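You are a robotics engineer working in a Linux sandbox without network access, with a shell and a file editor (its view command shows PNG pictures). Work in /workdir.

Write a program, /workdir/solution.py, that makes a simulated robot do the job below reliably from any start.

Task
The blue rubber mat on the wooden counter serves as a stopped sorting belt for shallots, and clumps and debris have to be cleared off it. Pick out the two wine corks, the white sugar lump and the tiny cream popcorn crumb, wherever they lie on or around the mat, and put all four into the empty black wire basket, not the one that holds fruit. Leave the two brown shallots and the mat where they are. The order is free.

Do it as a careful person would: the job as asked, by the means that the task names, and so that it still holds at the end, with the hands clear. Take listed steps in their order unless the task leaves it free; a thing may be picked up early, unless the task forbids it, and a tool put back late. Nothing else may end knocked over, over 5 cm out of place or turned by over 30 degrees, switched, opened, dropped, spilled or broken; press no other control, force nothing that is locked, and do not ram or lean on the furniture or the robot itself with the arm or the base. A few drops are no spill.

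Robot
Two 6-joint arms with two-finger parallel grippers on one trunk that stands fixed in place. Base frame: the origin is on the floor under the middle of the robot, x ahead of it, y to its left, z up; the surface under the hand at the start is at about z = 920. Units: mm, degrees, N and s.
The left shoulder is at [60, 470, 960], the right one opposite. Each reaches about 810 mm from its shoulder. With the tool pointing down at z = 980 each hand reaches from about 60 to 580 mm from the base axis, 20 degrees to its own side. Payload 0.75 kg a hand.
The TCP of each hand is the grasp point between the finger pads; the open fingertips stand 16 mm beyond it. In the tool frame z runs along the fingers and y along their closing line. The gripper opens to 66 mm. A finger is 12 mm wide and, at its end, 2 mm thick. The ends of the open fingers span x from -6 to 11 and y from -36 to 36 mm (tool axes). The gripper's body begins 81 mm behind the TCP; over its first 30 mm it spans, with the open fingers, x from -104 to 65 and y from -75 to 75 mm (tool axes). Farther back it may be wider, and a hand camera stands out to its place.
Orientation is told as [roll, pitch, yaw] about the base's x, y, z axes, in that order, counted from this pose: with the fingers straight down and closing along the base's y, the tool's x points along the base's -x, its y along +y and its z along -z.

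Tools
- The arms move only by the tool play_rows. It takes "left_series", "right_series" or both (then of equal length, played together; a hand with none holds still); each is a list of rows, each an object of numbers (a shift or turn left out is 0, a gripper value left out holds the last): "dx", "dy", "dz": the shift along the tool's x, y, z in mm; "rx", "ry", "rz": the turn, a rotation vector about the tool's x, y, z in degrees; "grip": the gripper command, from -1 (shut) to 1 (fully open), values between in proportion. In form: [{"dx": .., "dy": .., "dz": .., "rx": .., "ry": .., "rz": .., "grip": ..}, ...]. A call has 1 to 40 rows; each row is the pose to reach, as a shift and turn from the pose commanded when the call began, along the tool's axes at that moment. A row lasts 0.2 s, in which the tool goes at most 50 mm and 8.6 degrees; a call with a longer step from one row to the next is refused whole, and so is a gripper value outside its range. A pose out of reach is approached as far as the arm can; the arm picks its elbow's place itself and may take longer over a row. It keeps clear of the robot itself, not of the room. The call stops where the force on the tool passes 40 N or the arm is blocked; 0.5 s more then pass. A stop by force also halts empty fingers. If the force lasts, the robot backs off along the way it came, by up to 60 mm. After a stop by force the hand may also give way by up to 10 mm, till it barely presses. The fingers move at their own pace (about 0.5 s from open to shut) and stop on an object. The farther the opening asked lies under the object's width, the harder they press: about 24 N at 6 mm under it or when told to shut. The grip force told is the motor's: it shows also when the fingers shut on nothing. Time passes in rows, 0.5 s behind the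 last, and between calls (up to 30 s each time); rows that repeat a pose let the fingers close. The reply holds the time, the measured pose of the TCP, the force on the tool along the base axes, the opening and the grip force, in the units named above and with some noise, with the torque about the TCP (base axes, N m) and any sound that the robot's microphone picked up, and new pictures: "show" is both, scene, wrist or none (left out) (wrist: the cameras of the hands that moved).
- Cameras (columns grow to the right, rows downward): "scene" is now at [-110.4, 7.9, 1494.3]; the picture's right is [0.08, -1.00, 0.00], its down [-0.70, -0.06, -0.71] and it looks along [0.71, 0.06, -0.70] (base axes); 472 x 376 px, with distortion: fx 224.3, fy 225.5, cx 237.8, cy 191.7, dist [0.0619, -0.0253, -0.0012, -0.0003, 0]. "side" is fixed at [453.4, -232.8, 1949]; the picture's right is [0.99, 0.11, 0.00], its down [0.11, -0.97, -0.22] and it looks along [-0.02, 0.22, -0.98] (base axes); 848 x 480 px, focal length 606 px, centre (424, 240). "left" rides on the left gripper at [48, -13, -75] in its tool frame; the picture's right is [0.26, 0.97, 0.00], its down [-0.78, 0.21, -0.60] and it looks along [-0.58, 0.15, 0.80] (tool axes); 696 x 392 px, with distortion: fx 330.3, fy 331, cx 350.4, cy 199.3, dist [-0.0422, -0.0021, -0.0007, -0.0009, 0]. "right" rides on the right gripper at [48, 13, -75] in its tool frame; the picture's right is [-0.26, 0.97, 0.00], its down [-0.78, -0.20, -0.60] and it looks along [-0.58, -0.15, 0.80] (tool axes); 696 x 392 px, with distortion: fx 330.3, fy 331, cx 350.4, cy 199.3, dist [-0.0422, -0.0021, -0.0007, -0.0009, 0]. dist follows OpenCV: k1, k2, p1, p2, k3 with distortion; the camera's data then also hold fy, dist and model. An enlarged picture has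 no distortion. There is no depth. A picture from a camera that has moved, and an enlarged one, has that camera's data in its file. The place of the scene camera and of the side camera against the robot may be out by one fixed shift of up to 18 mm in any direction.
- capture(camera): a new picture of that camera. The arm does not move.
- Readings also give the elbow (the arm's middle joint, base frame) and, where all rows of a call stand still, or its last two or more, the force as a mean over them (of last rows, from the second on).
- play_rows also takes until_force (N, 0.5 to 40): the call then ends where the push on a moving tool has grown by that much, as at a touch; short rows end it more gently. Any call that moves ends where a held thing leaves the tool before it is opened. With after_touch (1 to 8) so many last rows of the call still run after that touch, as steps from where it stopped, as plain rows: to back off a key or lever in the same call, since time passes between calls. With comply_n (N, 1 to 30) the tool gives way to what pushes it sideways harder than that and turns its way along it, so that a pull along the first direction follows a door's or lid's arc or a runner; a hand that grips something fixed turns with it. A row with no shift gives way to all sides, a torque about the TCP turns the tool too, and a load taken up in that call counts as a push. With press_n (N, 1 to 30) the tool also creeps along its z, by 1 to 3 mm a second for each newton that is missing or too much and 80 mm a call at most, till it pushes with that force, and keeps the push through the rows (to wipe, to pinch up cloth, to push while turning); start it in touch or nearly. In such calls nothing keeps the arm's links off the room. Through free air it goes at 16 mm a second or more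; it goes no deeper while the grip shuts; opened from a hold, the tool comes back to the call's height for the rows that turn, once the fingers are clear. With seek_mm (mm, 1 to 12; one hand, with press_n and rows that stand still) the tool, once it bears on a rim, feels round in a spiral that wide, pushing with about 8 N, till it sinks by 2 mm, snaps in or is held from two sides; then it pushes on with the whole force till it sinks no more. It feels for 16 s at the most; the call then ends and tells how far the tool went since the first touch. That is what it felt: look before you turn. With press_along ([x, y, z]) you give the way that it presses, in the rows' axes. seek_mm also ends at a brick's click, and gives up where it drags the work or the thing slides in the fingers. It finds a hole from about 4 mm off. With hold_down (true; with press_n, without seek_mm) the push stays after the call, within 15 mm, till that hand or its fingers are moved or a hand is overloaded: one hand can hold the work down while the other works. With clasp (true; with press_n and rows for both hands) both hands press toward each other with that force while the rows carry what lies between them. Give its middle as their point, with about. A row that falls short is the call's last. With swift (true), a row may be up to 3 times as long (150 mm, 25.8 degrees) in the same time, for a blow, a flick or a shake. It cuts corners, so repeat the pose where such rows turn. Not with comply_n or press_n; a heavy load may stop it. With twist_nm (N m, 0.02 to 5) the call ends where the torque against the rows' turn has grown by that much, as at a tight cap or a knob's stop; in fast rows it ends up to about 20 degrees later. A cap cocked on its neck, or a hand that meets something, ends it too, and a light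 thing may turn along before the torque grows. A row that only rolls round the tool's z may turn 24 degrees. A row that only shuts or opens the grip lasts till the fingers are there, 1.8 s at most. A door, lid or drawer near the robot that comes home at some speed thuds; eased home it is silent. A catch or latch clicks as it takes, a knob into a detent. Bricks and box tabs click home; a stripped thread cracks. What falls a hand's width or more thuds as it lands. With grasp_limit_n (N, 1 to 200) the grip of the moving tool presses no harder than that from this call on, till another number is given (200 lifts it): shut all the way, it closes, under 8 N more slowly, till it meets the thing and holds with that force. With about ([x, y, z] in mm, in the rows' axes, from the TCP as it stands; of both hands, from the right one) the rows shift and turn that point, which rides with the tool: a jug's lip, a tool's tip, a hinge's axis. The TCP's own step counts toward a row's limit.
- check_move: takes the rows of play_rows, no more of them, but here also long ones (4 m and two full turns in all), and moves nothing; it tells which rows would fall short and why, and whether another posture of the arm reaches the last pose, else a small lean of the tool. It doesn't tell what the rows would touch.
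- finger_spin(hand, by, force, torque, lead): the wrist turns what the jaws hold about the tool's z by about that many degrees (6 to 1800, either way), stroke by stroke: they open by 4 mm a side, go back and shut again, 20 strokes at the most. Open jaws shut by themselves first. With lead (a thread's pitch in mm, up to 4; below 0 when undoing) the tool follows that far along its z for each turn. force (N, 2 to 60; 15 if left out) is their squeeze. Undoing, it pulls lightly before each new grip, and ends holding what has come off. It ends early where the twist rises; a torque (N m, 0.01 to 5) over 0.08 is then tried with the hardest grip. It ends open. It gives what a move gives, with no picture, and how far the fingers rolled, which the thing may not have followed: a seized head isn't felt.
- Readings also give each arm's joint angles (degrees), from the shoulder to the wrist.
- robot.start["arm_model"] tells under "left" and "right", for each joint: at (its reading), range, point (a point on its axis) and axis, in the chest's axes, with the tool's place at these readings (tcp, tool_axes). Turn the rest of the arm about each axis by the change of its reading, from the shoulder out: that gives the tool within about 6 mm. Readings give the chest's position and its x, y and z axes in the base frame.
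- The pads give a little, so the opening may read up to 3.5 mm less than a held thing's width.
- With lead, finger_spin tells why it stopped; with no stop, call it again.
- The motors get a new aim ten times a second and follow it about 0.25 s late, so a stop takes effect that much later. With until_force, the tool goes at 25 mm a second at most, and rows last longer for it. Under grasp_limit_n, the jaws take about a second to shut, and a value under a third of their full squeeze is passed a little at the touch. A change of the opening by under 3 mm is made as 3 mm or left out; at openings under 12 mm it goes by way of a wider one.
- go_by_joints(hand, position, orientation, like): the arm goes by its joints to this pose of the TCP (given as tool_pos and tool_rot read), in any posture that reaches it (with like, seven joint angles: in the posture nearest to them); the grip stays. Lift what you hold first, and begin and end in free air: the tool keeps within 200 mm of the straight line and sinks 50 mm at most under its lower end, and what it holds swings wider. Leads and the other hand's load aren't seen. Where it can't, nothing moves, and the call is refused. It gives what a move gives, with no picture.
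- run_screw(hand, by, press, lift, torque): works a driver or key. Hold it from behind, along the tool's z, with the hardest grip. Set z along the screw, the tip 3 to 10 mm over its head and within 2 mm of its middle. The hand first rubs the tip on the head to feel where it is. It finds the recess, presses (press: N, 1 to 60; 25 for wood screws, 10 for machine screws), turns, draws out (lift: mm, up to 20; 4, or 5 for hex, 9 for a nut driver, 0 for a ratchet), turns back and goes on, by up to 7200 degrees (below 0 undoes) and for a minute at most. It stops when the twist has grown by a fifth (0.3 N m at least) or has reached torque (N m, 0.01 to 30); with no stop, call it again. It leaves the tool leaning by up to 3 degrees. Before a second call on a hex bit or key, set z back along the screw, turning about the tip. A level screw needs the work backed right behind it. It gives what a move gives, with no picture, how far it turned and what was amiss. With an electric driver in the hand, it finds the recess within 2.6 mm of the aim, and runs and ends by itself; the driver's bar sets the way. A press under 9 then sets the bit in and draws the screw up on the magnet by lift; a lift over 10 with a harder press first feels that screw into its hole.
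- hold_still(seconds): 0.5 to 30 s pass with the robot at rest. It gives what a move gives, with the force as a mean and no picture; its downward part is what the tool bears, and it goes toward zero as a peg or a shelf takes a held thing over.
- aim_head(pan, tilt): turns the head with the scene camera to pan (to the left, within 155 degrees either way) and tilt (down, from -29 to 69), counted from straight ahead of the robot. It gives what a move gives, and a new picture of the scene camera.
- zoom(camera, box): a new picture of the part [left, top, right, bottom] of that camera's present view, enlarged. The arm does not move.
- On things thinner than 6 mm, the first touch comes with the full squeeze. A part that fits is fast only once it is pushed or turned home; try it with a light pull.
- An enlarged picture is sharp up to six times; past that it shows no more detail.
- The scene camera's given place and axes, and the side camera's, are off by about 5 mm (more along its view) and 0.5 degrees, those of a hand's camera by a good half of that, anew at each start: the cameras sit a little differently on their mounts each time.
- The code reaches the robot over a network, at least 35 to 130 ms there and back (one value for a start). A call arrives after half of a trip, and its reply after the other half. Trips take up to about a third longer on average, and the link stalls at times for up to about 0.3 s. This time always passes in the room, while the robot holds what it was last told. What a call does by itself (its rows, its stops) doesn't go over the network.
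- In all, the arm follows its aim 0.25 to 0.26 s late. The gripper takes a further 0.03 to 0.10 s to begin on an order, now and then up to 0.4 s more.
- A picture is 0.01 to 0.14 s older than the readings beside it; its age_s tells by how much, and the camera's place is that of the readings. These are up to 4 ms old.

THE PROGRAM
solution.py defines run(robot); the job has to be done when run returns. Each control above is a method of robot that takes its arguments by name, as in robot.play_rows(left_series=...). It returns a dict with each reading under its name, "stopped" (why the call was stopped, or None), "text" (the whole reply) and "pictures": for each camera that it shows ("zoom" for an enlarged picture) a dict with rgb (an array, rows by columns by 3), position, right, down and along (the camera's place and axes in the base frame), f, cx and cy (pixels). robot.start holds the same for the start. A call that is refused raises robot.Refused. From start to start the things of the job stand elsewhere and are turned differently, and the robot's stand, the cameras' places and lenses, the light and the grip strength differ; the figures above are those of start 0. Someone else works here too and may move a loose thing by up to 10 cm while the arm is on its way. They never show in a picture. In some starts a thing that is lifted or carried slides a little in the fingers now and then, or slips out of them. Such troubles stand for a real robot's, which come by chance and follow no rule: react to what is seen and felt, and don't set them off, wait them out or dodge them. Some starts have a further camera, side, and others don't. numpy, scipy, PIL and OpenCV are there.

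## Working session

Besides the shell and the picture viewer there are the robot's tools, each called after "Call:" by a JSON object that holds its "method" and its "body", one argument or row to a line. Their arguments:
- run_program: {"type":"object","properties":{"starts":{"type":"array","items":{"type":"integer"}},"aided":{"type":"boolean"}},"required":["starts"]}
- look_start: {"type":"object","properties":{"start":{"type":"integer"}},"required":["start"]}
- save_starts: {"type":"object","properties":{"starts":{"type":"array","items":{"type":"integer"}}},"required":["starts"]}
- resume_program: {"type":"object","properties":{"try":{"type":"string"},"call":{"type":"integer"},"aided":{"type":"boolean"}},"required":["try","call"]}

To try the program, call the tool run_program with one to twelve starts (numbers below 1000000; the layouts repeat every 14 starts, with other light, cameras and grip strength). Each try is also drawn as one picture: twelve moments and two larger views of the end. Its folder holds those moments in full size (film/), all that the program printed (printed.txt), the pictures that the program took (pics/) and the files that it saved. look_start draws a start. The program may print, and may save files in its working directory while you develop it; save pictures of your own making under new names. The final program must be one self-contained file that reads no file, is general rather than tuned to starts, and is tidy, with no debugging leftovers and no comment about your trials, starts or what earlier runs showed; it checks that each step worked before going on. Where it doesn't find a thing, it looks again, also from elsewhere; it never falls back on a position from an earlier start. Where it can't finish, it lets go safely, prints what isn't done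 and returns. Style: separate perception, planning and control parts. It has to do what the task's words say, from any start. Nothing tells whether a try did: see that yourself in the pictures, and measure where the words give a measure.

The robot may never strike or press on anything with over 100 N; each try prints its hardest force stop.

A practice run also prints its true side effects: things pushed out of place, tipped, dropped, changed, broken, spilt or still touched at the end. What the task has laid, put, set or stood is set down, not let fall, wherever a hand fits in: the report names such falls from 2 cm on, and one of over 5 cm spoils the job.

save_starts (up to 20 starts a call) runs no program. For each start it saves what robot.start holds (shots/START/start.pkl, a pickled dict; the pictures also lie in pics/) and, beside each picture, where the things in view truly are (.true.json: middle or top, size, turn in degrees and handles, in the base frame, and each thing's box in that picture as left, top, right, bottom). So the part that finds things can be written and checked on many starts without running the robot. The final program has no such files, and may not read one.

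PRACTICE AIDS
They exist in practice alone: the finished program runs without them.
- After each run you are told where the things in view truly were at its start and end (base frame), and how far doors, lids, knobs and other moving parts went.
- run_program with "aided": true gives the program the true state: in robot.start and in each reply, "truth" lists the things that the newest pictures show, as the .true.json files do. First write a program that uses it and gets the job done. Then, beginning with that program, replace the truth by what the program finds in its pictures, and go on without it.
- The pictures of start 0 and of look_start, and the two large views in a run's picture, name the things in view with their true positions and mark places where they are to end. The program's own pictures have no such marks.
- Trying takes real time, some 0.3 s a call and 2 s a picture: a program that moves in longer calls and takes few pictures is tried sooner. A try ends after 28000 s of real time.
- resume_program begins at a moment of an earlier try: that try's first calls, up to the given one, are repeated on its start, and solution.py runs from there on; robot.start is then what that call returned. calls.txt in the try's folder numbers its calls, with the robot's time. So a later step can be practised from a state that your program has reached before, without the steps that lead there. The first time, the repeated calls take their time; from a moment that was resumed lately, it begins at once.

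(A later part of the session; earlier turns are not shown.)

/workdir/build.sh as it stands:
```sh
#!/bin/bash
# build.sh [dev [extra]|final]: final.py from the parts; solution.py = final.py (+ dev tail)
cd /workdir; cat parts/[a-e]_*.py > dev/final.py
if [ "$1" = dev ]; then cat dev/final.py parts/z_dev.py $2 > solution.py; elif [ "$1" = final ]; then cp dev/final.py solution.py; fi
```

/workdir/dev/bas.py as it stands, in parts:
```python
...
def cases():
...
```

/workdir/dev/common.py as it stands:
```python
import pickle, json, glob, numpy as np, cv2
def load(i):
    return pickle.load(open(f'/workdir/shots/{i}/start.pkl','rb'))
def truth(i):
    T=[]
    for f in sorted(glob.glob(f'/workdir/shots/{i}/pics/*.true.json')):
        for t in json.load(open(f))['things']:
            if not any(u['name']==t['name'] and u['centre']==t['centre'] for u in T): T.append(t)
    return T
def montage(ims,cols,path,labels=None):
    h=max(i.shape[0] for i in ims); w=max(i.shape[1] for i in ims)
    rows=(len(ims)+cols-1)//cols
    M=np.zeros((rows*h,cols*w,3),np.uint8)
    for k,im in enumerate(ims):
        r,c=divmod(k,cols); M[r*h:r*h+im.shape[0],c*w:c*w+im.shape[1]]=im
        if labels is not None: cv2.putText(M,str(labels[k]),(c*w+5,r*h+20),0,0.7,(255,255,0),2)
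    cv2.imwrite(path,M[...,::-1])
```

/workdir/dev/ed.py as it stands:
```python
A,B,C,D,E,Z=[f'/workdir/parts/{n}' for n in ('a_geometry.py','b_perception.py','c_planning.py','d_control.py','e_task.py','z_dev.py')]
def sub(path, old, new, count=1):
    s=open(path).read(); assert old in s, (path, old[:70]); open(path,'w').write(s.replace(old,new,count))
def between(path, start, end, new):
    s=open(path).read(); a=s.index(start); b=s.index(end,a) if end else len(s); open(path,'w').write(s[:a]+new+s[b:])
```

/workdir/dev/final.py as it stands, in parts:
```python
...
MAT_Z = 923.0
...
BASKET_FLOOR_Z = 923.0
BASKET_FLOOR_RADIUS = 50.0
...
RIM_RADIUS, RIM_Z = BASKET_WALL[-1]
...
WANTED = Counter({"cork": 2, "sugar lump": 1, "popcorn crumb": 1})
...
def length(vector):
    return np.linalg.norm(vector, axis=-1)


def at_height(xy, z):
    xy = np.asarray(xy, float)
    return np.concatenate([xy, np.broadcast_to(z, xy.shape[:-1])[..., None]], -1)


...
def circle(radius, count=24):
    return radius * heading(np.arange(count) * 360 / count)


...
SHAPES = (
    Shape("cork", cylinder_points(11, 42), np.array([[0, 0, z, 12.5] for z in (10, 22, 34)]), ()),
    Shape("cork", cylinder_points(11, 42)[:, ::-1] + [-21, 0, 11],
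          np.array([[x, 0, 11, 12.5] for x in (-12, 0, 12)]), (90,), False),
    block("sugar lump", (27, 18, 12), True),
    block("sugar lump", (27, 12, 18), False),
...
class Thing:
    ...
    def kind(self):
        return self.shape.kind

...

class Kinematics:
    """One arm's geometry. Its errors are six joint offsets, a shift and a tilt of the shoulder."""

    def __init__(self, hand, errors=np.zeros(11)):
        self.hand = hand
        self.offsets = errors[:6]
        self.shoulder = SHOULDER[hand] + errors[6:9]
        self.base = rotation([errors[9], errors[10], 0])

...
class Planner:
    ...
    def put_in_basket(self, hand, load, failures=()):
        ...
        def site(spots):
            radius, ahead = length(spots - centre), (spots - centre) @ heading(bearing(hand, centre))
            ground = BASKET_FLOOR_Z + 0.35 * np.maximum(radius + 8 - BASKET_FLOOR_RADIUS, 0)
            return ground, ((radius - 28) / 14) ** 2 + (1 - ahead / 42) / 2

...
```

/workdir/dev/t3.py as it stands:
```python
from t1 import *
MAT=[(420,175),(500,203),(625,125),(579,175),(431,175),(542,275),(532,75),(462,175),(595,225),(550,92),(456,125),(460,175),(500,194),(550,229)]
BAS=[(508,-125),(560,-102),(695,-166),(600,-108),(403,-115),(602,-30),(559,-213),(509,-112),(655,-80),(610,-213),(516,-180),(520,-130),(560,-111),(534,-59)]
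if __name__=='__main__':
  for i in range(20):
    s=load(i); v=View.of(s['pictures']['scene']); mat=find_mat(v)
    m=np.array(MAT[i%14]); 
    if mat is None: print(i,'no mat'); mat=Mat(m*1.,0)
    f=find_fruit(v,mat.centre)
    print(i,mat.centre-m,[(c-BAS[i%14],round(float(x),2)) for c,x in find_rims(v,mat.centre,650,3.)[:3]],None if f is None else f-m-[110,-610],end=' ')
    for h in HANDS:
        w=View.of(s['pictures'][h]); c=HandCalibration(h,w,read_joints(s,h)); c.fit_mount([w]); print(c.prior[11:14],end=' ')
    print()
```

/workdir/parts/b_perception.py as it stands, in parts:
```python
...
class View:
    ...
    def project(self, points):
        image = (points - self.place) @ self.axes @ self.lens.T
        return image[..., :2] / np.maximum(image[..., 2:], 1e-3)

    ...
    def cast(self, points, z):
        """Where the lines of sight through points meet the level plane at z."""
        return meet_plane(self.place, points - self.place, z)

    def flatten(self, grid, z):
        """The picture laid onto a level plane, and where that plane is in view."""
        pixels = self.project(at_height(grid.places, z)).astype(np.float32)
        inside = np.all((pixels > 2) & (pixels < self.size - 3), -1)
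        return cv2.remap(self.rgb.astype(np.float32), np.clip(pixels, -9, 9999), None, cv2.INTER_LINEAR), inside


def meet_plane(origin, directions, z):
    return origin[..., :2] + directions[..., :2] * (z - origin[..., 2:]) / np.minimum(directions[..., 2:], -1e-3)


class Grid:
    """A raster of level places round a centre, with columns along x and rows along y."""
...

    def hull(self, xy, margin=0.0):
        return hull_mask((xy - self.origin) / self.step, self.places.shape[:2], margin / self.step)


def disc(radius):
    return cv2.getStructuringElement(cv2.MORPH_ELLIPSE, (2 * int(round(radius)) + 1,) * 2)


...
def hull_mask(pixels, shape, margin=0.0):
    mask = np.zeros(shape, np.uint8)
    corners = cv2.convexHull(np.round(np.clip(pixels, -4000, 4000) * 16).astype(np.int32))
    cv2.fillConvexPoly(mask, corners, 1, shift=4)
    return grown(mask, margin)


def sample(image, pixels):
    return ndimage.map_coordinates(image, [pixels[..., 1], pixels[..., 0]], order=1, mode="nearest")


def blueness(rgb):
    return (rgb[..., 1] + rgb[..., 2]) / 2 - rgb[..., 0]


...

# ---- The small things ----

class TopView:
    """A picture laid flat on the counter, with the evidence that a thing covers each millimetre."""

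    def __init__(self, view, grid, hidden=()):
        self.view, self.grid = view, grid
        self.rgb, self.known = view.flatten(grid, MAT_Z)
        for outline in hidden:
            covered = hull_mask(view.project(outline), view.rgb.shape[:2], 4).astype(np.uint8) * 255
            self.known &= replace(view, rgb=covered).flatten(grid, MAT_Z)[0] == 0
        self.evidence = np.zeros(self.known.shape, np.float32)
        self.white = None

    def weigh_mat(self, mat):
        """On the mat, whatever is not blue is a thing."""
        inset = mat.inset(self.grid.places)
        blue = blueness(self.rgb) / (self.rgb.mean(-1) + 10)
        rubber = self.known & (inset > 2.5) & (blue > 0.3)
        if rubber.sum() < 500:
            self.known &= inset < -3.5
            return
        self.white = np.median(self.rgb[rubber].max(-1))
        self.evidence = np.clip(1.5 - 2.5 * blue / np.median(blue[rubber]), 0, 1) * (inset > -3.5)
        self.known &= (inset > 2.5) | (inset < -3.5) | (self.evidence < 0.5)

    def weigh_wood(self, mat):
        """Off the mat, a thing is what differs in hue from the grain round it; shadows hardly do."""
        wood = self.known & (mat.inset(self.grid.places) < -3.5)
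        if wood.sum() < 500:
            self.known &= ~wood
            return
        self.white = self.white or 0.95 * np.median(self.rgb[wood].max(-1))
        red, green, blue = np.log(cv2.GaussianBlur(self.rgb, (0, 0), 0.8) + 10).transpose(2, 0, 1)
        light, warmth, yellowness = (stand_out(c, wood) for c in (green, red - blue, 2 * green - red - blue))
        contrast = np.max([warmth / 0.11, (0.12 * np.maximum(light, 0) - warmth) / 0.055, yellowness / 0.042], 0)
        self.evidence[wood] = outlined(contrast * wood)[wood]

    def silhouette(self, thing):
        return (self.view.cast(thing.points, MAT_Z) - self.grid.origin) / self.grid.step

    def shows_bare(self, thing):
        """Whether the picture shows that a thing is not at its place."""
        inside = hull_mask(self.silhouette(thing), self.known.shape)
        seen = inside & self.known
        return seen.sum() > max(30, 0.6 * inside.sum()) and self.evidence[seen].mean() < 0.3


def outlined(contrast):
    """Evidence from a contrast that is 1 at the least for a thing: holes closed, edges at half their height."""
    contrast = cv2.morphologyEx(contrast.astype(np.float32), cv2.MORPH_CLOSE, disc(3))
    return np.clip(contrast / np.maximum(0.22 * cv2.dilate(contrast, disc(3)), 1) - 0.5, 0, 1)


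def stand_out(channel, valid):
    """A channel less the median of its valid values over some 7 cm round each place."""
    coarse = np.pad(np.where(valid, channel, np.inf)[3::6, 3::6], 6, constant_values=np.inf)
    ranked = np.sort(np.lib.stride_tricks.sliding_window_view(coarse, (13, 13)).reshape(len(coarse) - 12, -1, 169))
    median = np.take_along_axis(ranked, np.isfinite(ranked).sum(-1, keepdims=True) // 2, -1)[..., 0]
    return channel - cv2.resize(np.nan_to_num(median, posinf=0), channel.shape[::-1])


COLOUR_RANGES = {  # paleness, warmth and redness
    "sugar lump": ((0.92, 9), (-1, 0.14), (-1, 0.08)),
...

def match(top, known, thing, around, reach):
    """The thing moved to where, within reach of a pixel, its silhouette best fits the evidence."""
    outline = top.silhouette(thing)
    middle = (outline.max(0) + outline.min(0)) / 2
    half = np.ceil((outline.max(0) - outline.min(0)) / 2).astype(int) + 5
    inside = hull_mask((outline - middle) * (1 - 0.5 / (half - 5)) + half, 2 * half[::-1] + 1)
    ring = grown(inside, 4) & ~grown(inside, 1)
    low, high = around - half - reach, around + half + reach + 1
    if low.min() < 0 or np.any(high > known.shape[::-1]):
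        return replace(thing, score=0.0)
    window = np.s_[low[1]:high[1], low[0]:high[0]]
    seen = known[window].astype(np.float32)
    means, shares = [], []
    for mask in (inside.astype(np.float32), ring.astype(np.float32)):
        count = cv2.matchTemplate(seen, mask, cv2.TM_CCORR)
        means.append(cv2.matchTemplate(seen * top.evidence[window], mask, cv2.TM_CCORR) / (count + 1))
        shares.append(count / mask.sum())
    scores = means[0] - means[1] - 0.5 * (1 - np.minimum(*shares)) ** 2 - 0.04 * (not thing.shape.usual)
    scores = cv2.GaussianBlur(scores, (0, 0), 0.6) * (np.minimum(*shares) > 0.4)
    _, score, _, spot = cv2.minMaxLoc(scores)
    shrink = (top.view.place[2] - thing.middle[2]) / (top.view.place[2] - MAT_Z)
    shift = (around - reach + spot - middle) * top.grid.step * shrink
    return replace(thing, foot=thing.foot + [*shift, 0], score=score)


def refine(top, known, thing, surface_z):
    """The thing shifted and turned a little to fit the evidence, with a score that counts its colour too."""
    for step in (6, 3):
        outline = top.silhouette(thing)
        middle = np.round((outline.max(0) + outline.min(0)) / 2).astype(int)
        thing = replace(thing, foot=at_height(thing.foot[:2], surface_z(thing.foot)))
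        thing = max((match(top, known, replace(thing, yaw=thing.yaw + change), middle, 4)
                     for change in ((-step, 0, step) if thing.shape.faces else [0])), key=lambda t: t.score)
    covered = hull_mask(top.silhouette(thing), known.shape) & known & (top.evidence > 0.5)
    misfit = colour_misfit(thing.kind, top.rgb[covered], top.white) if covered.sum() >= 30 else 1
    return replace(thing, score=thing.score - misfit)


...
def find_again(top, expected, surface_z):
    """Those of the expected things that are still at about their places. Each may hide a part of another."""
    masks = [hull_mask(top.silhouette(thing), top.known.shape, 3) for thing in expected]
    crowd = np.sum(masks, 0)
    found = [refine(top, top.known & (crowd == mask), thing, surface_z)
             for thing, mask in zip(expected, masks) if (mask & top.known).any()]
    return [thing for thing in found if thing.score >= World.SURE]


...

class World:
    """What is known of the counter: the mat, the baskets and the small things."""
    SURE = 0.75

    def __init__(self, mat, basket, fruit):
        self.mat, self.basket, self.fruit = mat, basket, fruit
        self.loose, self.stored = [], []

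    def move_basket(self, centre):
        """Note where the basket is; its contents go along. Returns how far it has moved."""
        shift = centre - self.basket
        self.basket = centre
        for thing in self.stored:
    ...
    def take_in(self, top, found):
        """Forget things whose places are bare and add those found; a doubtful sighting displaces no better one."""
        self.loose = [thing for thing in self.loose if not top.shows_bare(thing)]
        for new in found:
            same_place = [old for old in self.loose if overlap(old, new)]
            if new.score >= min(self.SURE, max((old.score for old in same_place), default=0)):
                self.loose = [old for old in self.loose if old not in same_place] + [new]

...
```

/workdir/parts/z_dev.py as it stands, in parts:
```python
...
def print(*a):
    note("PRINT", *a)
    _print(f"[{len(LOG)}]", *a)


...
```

View /workdir/dev/view/m.png

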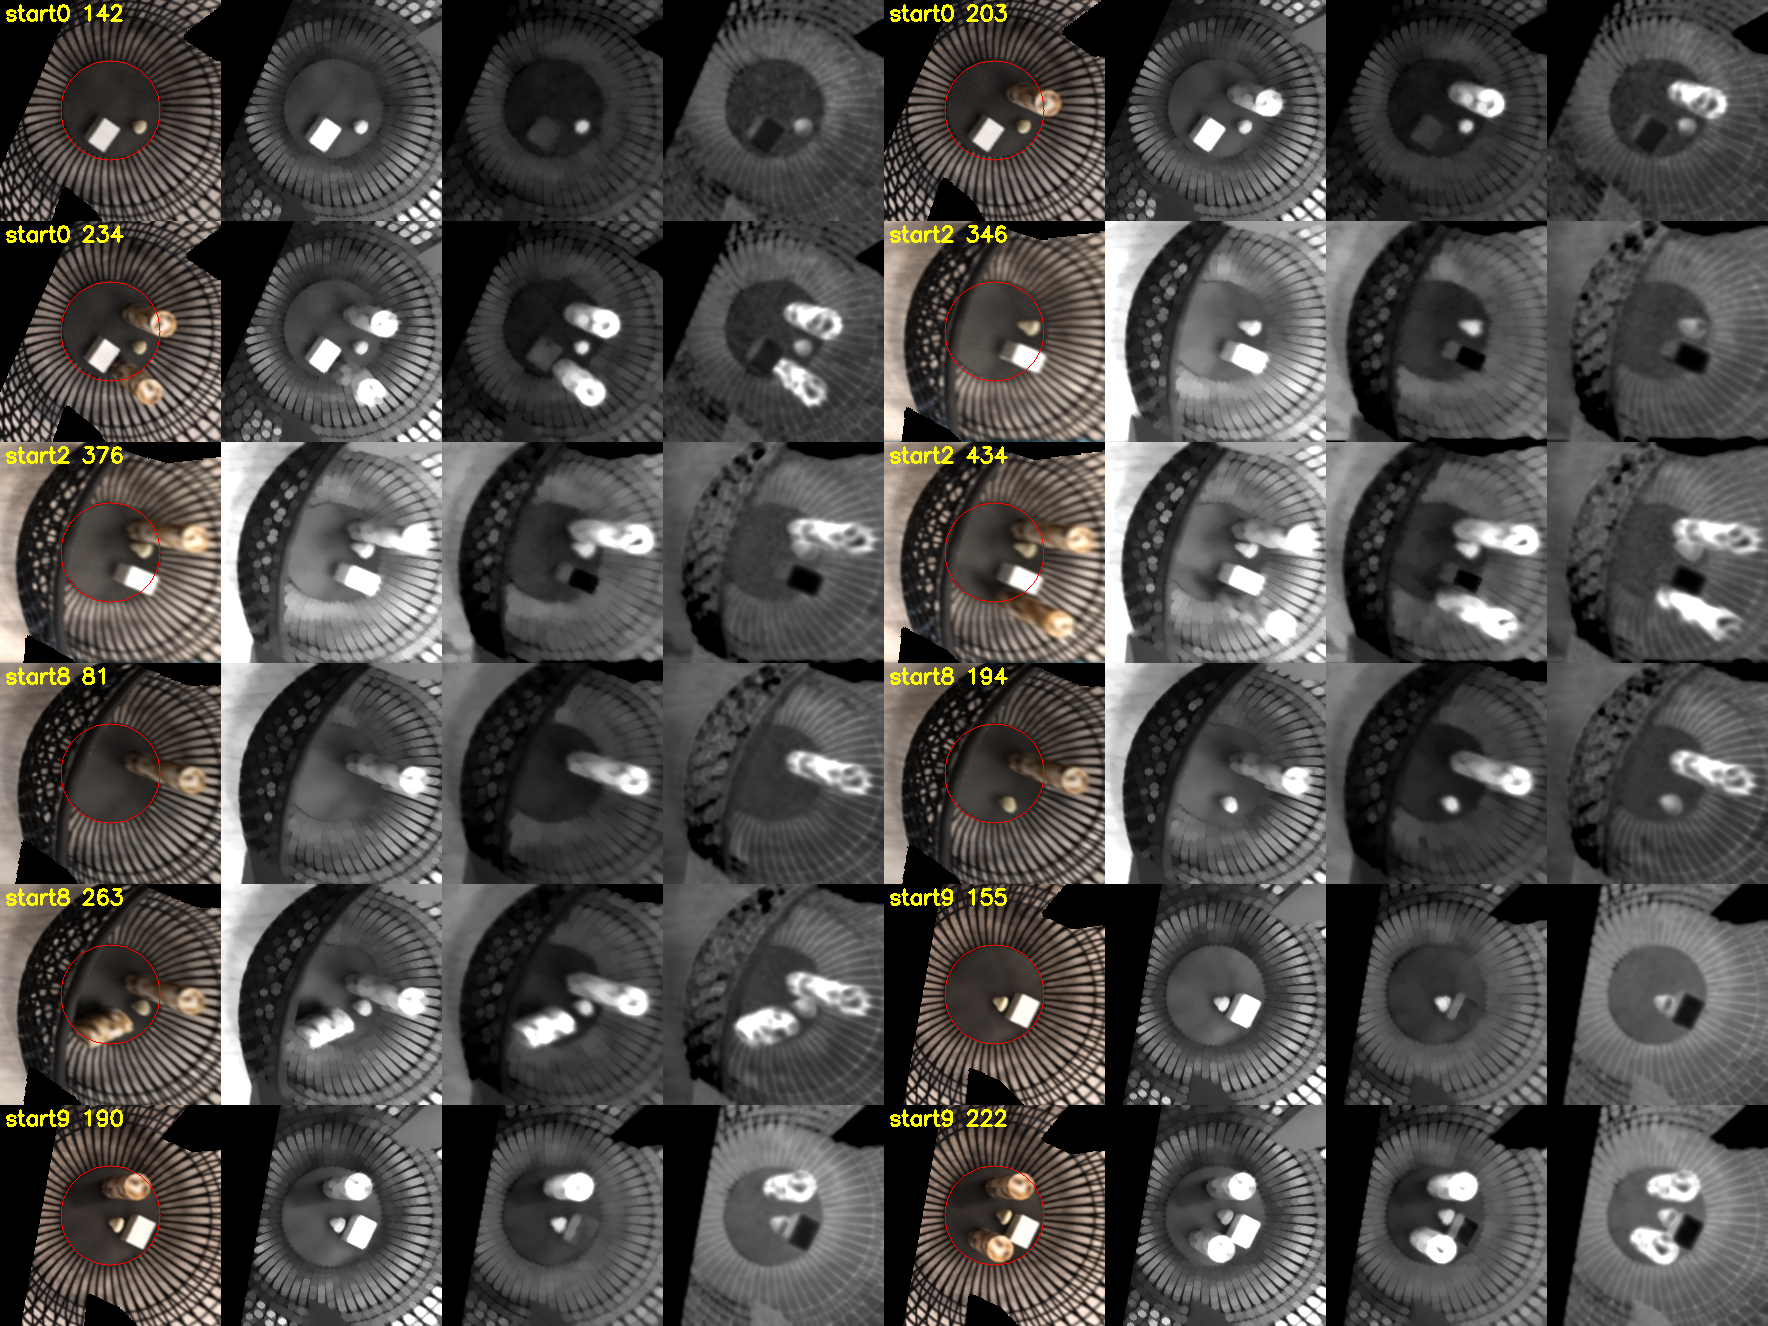

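```bash
cd /workdir/dev && export OMP_NUM_THREADS=1 OPENBLAS_NUM_THREADS=1 && cat > e1.py <<'EOF'
from ed import *
between(B,'class TopView:','def outlined(contrast):','''class TopView:
    """A picture laid flat on the counter, with the evidence that a thing covers each millimetre."""
    shapes = SHAPES

    def __init__(self, view, grid, hidden, ground_z):
        self.view, self.grid, self.ground_z = view, grid, ground_z
        self.rgb, self.known = view.flatten(grid, MAT_Z)
        for outline in hidden:
            self.known &= ~view.shadow(outline, grid, MAT_Z, 4)
        self.evidence = np.zeros(self.known.shape, np.float32)
        self.on_mat = np.zeros(self.known.shape, bool)
        self.white = None

    def silhouette(self, thing):
        return (self.view.cast(thing.points, MAT_Z) - self.grid.origin) / self.grid.step

    def cover(self, thing, margin=0):
        return hull_mask(self.silhouette(thing), self.known.shape, margin)

    def shows_bare(self, thing):
        """Whether the picture shows that a thing is not at its place."""
        seen = self.cover(thing) & self.known
        return seen.sum() > max(30, 0.6 * hull_area(self.silhouette(thing))) and self.evidence[seen].mean() < 0.3

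    def colour_misfit(self, kind, where):
        """How far some pixels are from the colour of this kind of thing. The mat sheds blue light on things."""
        red, green, blue = self.rgb[where].T
        colour = np.array([np.percentile(self.rgb[where].min(-1), 70) / self.white,
                           np.median((red - blue) / (red + 10)), np.median(((red + blue) / 2 - green) / (red + 10))])
        colour += self.on_mat[where].mean() * np.array([0, 0.12, 0.03])
        return np.abs(colour - np.clip(colour, *np.transpose(COLOUR_RANGES[kind]))) @ [1.5, 2, 5]


class CounterView(TopView):
    def __init__(self, view, grid, hidden, mat):
        super().__init__(view, grid, hidden, mat.surface_z)
        inset = mat.inset(grid.places)
        self.on_mat = inset > 0
        self.weigh_mat(inset)
        self.weigh_wood(self.known & (inset < -3.5))

    def weigh_mat(self, inset):
        """On the mat, whatever is not blue is a thing."""
        blue = blueness(self.rgb) / (self.rgb.mean(-1) + 10)
        rubber = self.known & (inset > 2.5) & (blue > 0.3)
        if rubber.sum() < 500:
            self.known &= inset < -3.5
            return
        self.white = np.median(self.rgb[rubber].max(-1))
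        self.evidence = np.clip(1.5 - 2.5 * blue / np.median(blue[rubber]), 0, 1) * (inset > -3.5)
        self.known &= (inset > 2.5) | (inset < -3.5) | (self.evidence < 0.5)

    def weigh_wood(self, wood):
        """Off the mat, a thing is what differs in hue from the grain round it; shadows hardly do."""
        if wood.sum() < 500:
            self.known &= ~wood
            return
        self.white = self.white or 1.05 * np.median(self.rgb[wood].max(-1))
        red, green, blue = np.log(cv2.GaussianBlur(self.rgb, (0, 0), 0.8) + 10).transpose(2, 0, 1)
        light, warmth, yellowness = (stand_out(c, wood) for c in (green, red - blue, 2 * green - red - blue))
        contrast = np.max([warmth / 0.11, (0.12 * np.maximum(light, 0) - warmth) / 0.055, yellowness / 0.042], 0)
        self.evidence[wood] = outlined(contrast * wood)[wood]


class BasketView(TopView):
    """In the basket, a thing is what is lighter or warmer than its dark floor, and wider than a gap in its mesh."""
    shapes = [shape for shape in SHAPES if shape.kind in WANTED]

    def __init__(self, view, centre, hidden):
        super().__init__(view, Grid(centre, 190), hidden, partial(basket_ground_z, centre))
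        radius = length(self.grid.places - centre)
        self.known &= (radius < 105) & view.shadow(at_height(centre + circle(RIM_RADIUS - 8), RIM_Z), self.grid, MAT_Z, 0)
        floor = self.known & (radius < BASKET_FLOOR_RADIUS)
        if floor.sum() < 500:
            self.known[:] = False
            return
        smooth = cv2.GaussianBlur(self.rgb, (0, 0), 1.2) + 10
        warmth = np.log(smooth[..., 0] / smooth[..., 2])
        solid = cv2.morphologyEx(self.rgb.max(-1), cv2.MORPH_OPEN, disc(3)) + 10
        dark = np.percentile(solid[floor], 50)
        self.white = 1.8 * dark
        contrast = np.maximum((warmth - np.percentile(warmth[floor], 40)) / 0.2, np.log(solid / dark) / 0.42)
        self.evidence = np.clip(2 * cv2.morphologyEx(contrast, cv2.MORPH_CLOSE, disc(1)) - 1.5, 0, 1)


''')
between(B,'COLOUR_RANGES = {','def match(top','')
sub(B,'''# ---- The small things ----
''','''# ---- The small things ----

COLOUR_RANGES = {  # paleness, warmth, and hue from yellow to red
    "sugar lump": ((0.85, 9), (-1, 0.24), (-0.015, 0.06)),
    "popcorn crumb": ((0.55, 9), (0.05, 0.38), (-1, 0.015)),
    "cork": ((0.25, 0.95), (0.2, 0.55), (-0.06, 0.035)),
    "shallot": ((0.25, 0.95), (0.34, 1), (0.04, 1)),
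}

''')
sub(B,'''

def meet_plane(origin''','''
    def shadow(self, points, grid, z, margin):
        """The places of a level plane that the hull of some points hides, with a margin in pixels."""
        covered = hull_mask(self.project(points), self.rgb.shape[:2], margin).astype(np.uint8)
        return replace(self, rgb=covered).flatten(grid, z)[0] > 0


def meet_plane(origin''')
sub(B,'''
    def hull(self, xy, margin=0.0):
        return hull_mask((xy - self.origin) / self.step, self.places.shape[:2], margin / self.step)
''','')
sub(B,'''def sample(image, pixels):''','''def hull_area(pixels):
    return cv2.contourArea(cv2.convexHull(pixels.astype(np.float32)))


def sample(image, pixels):''')
sub(A,'''class Kinematics:''','''def basket_ground_z(centre, xy):
    """The height at which a small thing rests in the wire basket."""
    return BASKET_FLOOR_Z + 0.35 * np.maximum(length(xy[..., :2] - centre) + 8 - BASKET_FLOOR_RADIUS, 0)


class Kinematics:''')
sub(C,'''            ground = BASKET_FLOOR_Z + 0.35 * np.maximum(radius + 8 - BASKET_FLOOR_RADIUS, 0)
            return ground, (''','''            return basket_ground_z(centre, spots), (''')
between(B,'def refine(top, known, thing, surface_z):','class World:','''def refine(top, known, thing):
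    """The thing shifted and turned a little to fit the evidence, with a score that counts its colour too."""
    for step in (6, 3):
        outline = top.silhouette(thing)
        middle = np.round((outline.max(0) + outline.min(0)) / 2).astype(int)
        thing = replace(thing, foot=at_height(thing.foot[:2], top.ground_z(thing.foot)))
        thing = max((match(top, known, replace(thing, yaw=thing.yaw + change), middle, 4)
                     for change in ((-step, 0, step) if thing.shape.faces else [0])), key=lambda t: t.score)
    covered = top.cover(thing) & known & (top.evidence > 0.5)
    return replace(thing, score=thing.score - (top.colour_misfit(thing.kind, covered) if covered.sum() >= 30 else 1))


def explain_blob(top, known, blob):
    """The thing that best accounts for a blob of evidence or for a part of it."""
    pixels = np.argwhere(blob)[:, ::-1]
    around = np.round((pixels.max(0) + pixels.min(0)) / 2).astype(int)
    reach = int(min(np.ptp(pixels, axis=0).max() / 2 + 8, 40))
    spot = at_height(top.grid.origin + around * top.grid.step, MAT_Z)
    options = []
    for shape in top.shapes:
        xy = top.view.cast(spot, MAT_Z + shape.height / 2)
        start = Thing(shape, at_height(xy, top.ground_z(xy)))
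        if hull_area(top.silhouette(start)) > 4 * len(pixels):
            continue
        yaws = range(0, 180, 18) if shape.faces else [0]
        best = max((match(top, known, replace(start, yaw=yaw), around, reach) for yaw in yaws), key=lambda t: t.score)
        best = refine(top, known, best)
        covered = (top.cover(best) & blob).sum()
        if covered >= 30:
            options.append((best.score + 0.25 * covered / len(pixels), best))
    return max(options, key=lambda option: option[0])[1] if options else None


def find_again(top, expected):
    """Those of the expected things that are still at about their places. Each may hide a part of another."""
    masks = [top.cover(thing, 3) for thing in expected]
    crowd = np.sum(masks, 0)
    found = [refine(top, top.known & (crowd == mask), thing)
             for thing, mask in zip(expected, masks) if (mask & top.known).any()]
    return [thing for thing in found if thing.score >= SURE]


def find_things(top, region, expected=()):
    """The expected things that are found again, and others for the blobs of evidence that reach into a region."""
    known, things = top.known.copy(), find_again(top, expected)
    for thing in things:
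        known &= ~top.cover(thing, 3)
    marked = ndimage.binary_opening((top.evidence > 0.5) & known, disc(1))
    labels, _ = ndimage.label(marked)
    sizes = np.bincount(labels.ravel())
    for label in np.unique(labels[region & marked]):
        blob = labels == label
        while 45 <= blob.sum() and sizes[label] < 12000:
            thing = explain_blob(top, known, blob)
            if thing is None or thing.score < LIKELY:
                break
            things.append(thing)
            known &= ~top.cover(thing, 2)
            blob = ndimage.binary_opening(blob & known, disc(2))
    return things


''')
sub(B,'''    SURE = 0.75

''','''
''')
sub(B,'min(self.SURE,','min(SURE,')
sub(B,'''COLOUR_RANGES = {''','''LIKELY, SURE = 0.55, 0.75  # scores of a match
COLOUR_RANGES = {''')
sub(C,'World.SURE','SURE')
sub(E,'World.SURE','SURE')
EOF
python3 e1.py && cd .. && ./build.sh && cd dev && cat > b2.py <<'EOF'
from bas import *
def tell(t): return f"{t.kind[:5]}{'' if t.shape.usual else '*'}({t.foot[0]:.0f},{t.foot[1]:.0f} s{t.score:.2f})"
ims=[];lab=[]
for name,mat,bas,v,hid in cases():
    t0=time.time(); top=BasketView(v,bas,hid)
    found=find_things(top,top.known)
    out=[]
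    for t in found:
        w=top.cover(t)&top.known&(top.evidence>.5); r,g,b=top.rgb[w].T
        out.append(tell(t)+str(np.array([np.percentile(top.rgb[w].min(-1),70)/top.white,np.median((r-b)/(r+10)),np.median(((r+b)/2-g)/(r+10))])))
    print(name,'%.1fs'%(time.time()-t0),*out)
    a=(top.rgb*(0.4+0.6*top.known[...,None])).astype(np.uint8); e=np.dstack([top.evidence*255*top.known]*3).astype(np.uint8)
    for t in found:
        for x in (a,e): cv2.polylines(x,[cv2.convexHull(top.silhouette(t).round().astype(np.int32))],True,(255,0,0))
    ims.append(np.hstack([a[70:-70,70:-70],e[70:-70,70:-70]])); lab.append(name)
montage(ims,3,'view/m.png',lab)
EOF
python3 b2.py
```

```text
start0 142 0.4s sugar*(488,-96 s0.84)[2.28 0.05 0.  ] popco(525,-103 s0.80)[ 1.43  0.25 -0.03]
start0 203 0.6s cork(523,-135 s0.56)[1.13 0.34 0.01] sugar*(488,-97 s0.83)[2.36 0.05 0.  ] popco(525,-103 s0.81)[ 1.38  0.26 -0.03]
start0 234 0.7s sugar*(487,-97 s0.76)[2.24 0.06 0.  ] popco(525,-103 s0.84)[ 1.26  0.27 -0.04]
start2 346 1.0s popco(724,-171 s0.77)[ 1.    0.23 -0.04] sugar(719,-141 s0.78)[ 1.76  0.01 -0.  ]
start2 376 0.9s cork(729,-190 s0.55)[0.92 0.32 0.  ] popco(725,-170 s0.67)[ 1.    0.24 -0.04] sugar(720,-141 s0.79)[ 1.71  0.01 -0.  ]
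start2 434 0.7s sugar(721,-142 s0.67)[ 2.01  0.02 -0.  ]
start8 81 0.3s cork(664,-107 s0.64)[0.87 0.32 0.  ]
start8 194 0.3s cork(663,-107 s0.63)[0.86 0.32 0.  ] popco(646,-67 s0.79)[ 1.15  0.25 -0.04]
start8 263 0.6s cork(664,-106 s0.57)[0.97 0.32 0.  ] popco(662,-84 s0.74)[ 1.06  0.27 -0.04]
start9 155 0.5s sugar*(561,-230 s0.86)[ 2.06  0.04 -0.02] popco(542,-238 s0.75)[ 1.35  0.28 -0.03]
start9 190 0.6s cork(542,-274 s0.82)[0.94 0.38 0.02] sugar*(561,-230 s0.85)[ 2.05  0.06 -0.02] popco(542,-237 s0.76)[ 1.39  0.27 -0.03]
start9 222 0.9s cork(541,-274 s0.76)[1.01 0.38 0.02] popco(545,-246 s0.70)[ 1.19  0.34 -0.02] sugar(563,-231 s0.70)[ 2.17  0.03 -0.01] cork(523,-222 s0.71)[1.1  0.39 0.01]
```

View /workdir/dev/view/m.png

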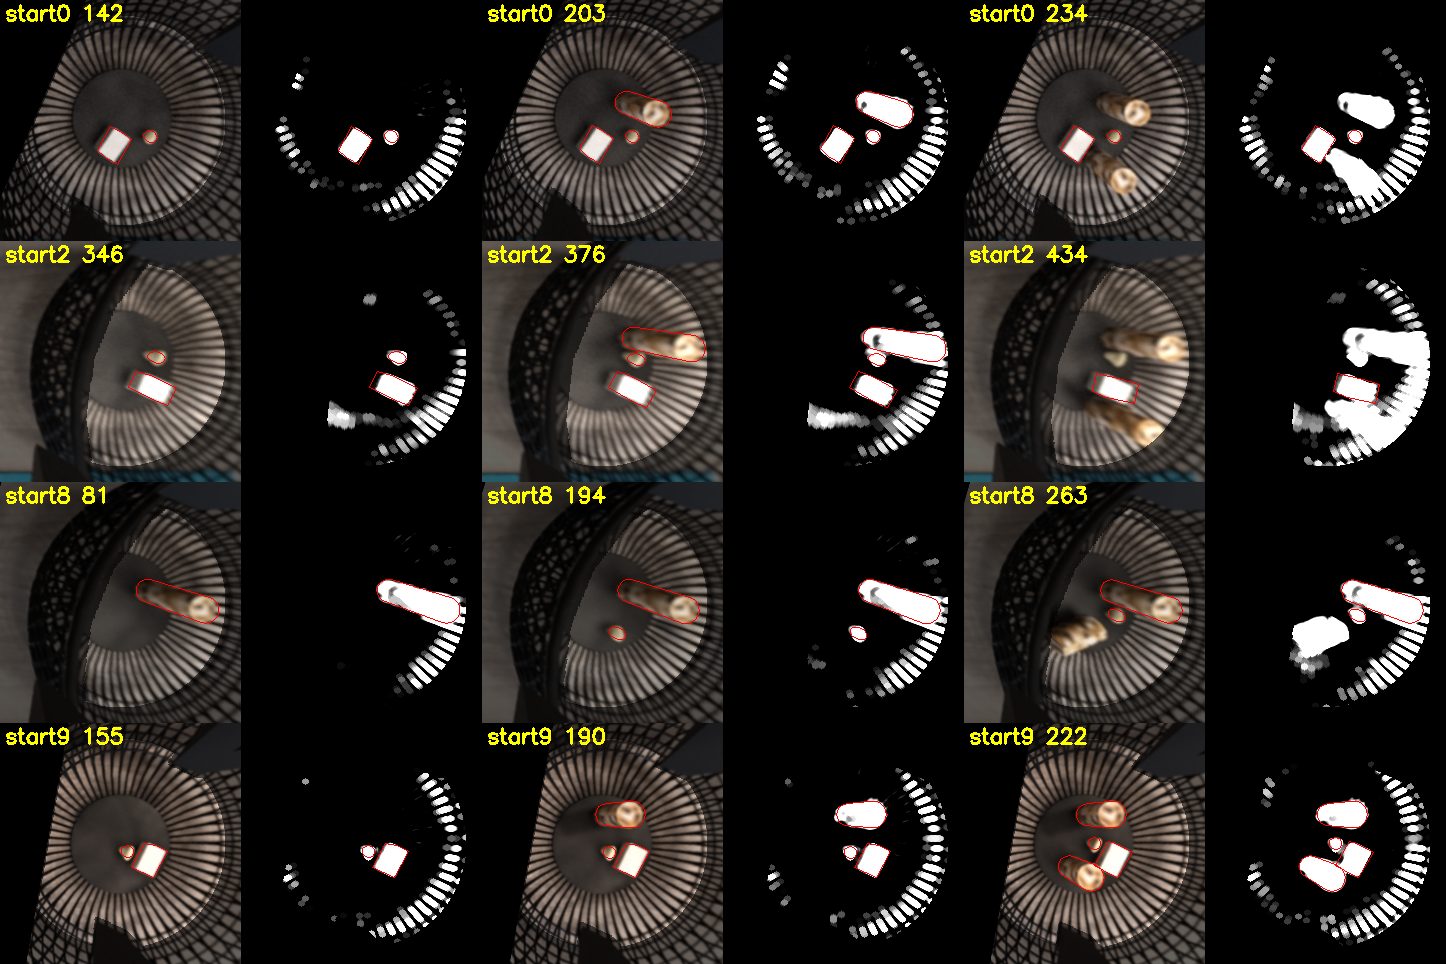

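```bash
cd /workdir/dev && export OMP_NUM_THREADS=1 OPENBLAS_NUM_THREADS=1 && cat > e1.py <<'EOF'
from ed import *
between(B,'        dark = np.percentile(solid[floor], 50)','\n\ndef outlined','''        self.white = 2.6 * np.percentile(solid[floor], 55)
        background = self.white * np.interp(radius, [42, 55, 90], [0.385, 0.48, 0.75])
        contrast = np.maximum((warmth - np.percentile(warmth[floor], 40)) / 0.2, np.log(solid / background) / 0.42)
        self.evidence = np.clip(2 * cv2.morphologyEx(contrast.astype(np.float32), cv2.MORPH_CLOSE, disc(1)) - 1.5, 0, 1)
''')
EOF
python3 e1.py && cd .. && ./build.sh && cd dev && python3 b2.py
```

```text
start0 142 0.3s sugar*(488,-96 s0.84)[1.56 0.05 0.  ] popco(525,-103 s0.80)[ 0.98  0.25 -0.03]
start0 203 0.5s cork(523,-135 s0.83)[0.77 0.34 0.01] sugar*(488,-97 s0.83)[1.6  0.05 0.  ] popco(525,-103 s0.82)[ 0.94  0.26 -0.03]
start0 234 0.5s cork(523,-135 s0.84)[0.8  0.34 0.01] cork(512,-78 s0.83)[0.81 0.34 0.01] sugar(489,-96 s0.84)[1.54 0.06 0.  ] popco(525,-103 s0.84)[ 0.87  0.27 -0.04]
start2 346 0.5s popco(724,-171 s0.79)[ 0.67  0.23 -0.04] sugar(720,-141 s0.74)[ 1.18  0.   -0.  ]
start2 376 0.6s cork(728,-191 s0.66)[0.62 0.32 0.  ] popco(725,-170 s0.64)[ 0.68  0.24 -0.04] sugar(720,-141 s0.76)[ 1.16  0.   -0.  ]
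start2 434 0.7s cork(727,-190 s0.73)[0.67 0.32 0.  ] popco(724,-170 s0.64)[ 0.68  0.25 -0.04] cork(707,-121 s0.69)[0.52 0.41 0.01] sugar(719,-139 s0.82)[ 1.34  0.03 -0.  ]
start8 81 0.2s cork(664,-107 s0.82)[0.56 0.33 0.  ]
start8 194 0.3s cork(663,-107 s0.83)[0.56 0.33 0.  ] popco(645,-67 s0.80)[ 0.78  0.26 -0.04]
start8 263 0.4s cork(663,-106 s0.79)[0.61 0.33 0.  ] popco(662,-84 s0.74)[ 0.69  0.28 -0.04] cork*(618,-69 s0.79)[ 0.72  0.36 -0.01]
start9 155 0.3s sugar*(561,-230 s0.85)[ 1.41  0.04 -0.02] popco(542,-238 s0.75)[ 0.93  0.28 -0.03]
start9 190 0.4s cork(542,-274 s0.81)[0.64 0.38 0.02] sugar*(561,-230 s0.84)[ 1.4   0.06 -0.02] popco(542,-237 s0.76)[ 0.95  0.27 -0.03]
start9 222 0.5s cork(541,-274 s0.86)[0.65 0.38 0.02] popco(545,-245 s0.71)[ 0.81  0.32 -0.02] cork(523,-222 s0.80)[0.71 0.39 0.01] sugar(563,-231 s0.81)[ 1.4   0.03 -0.01]
```

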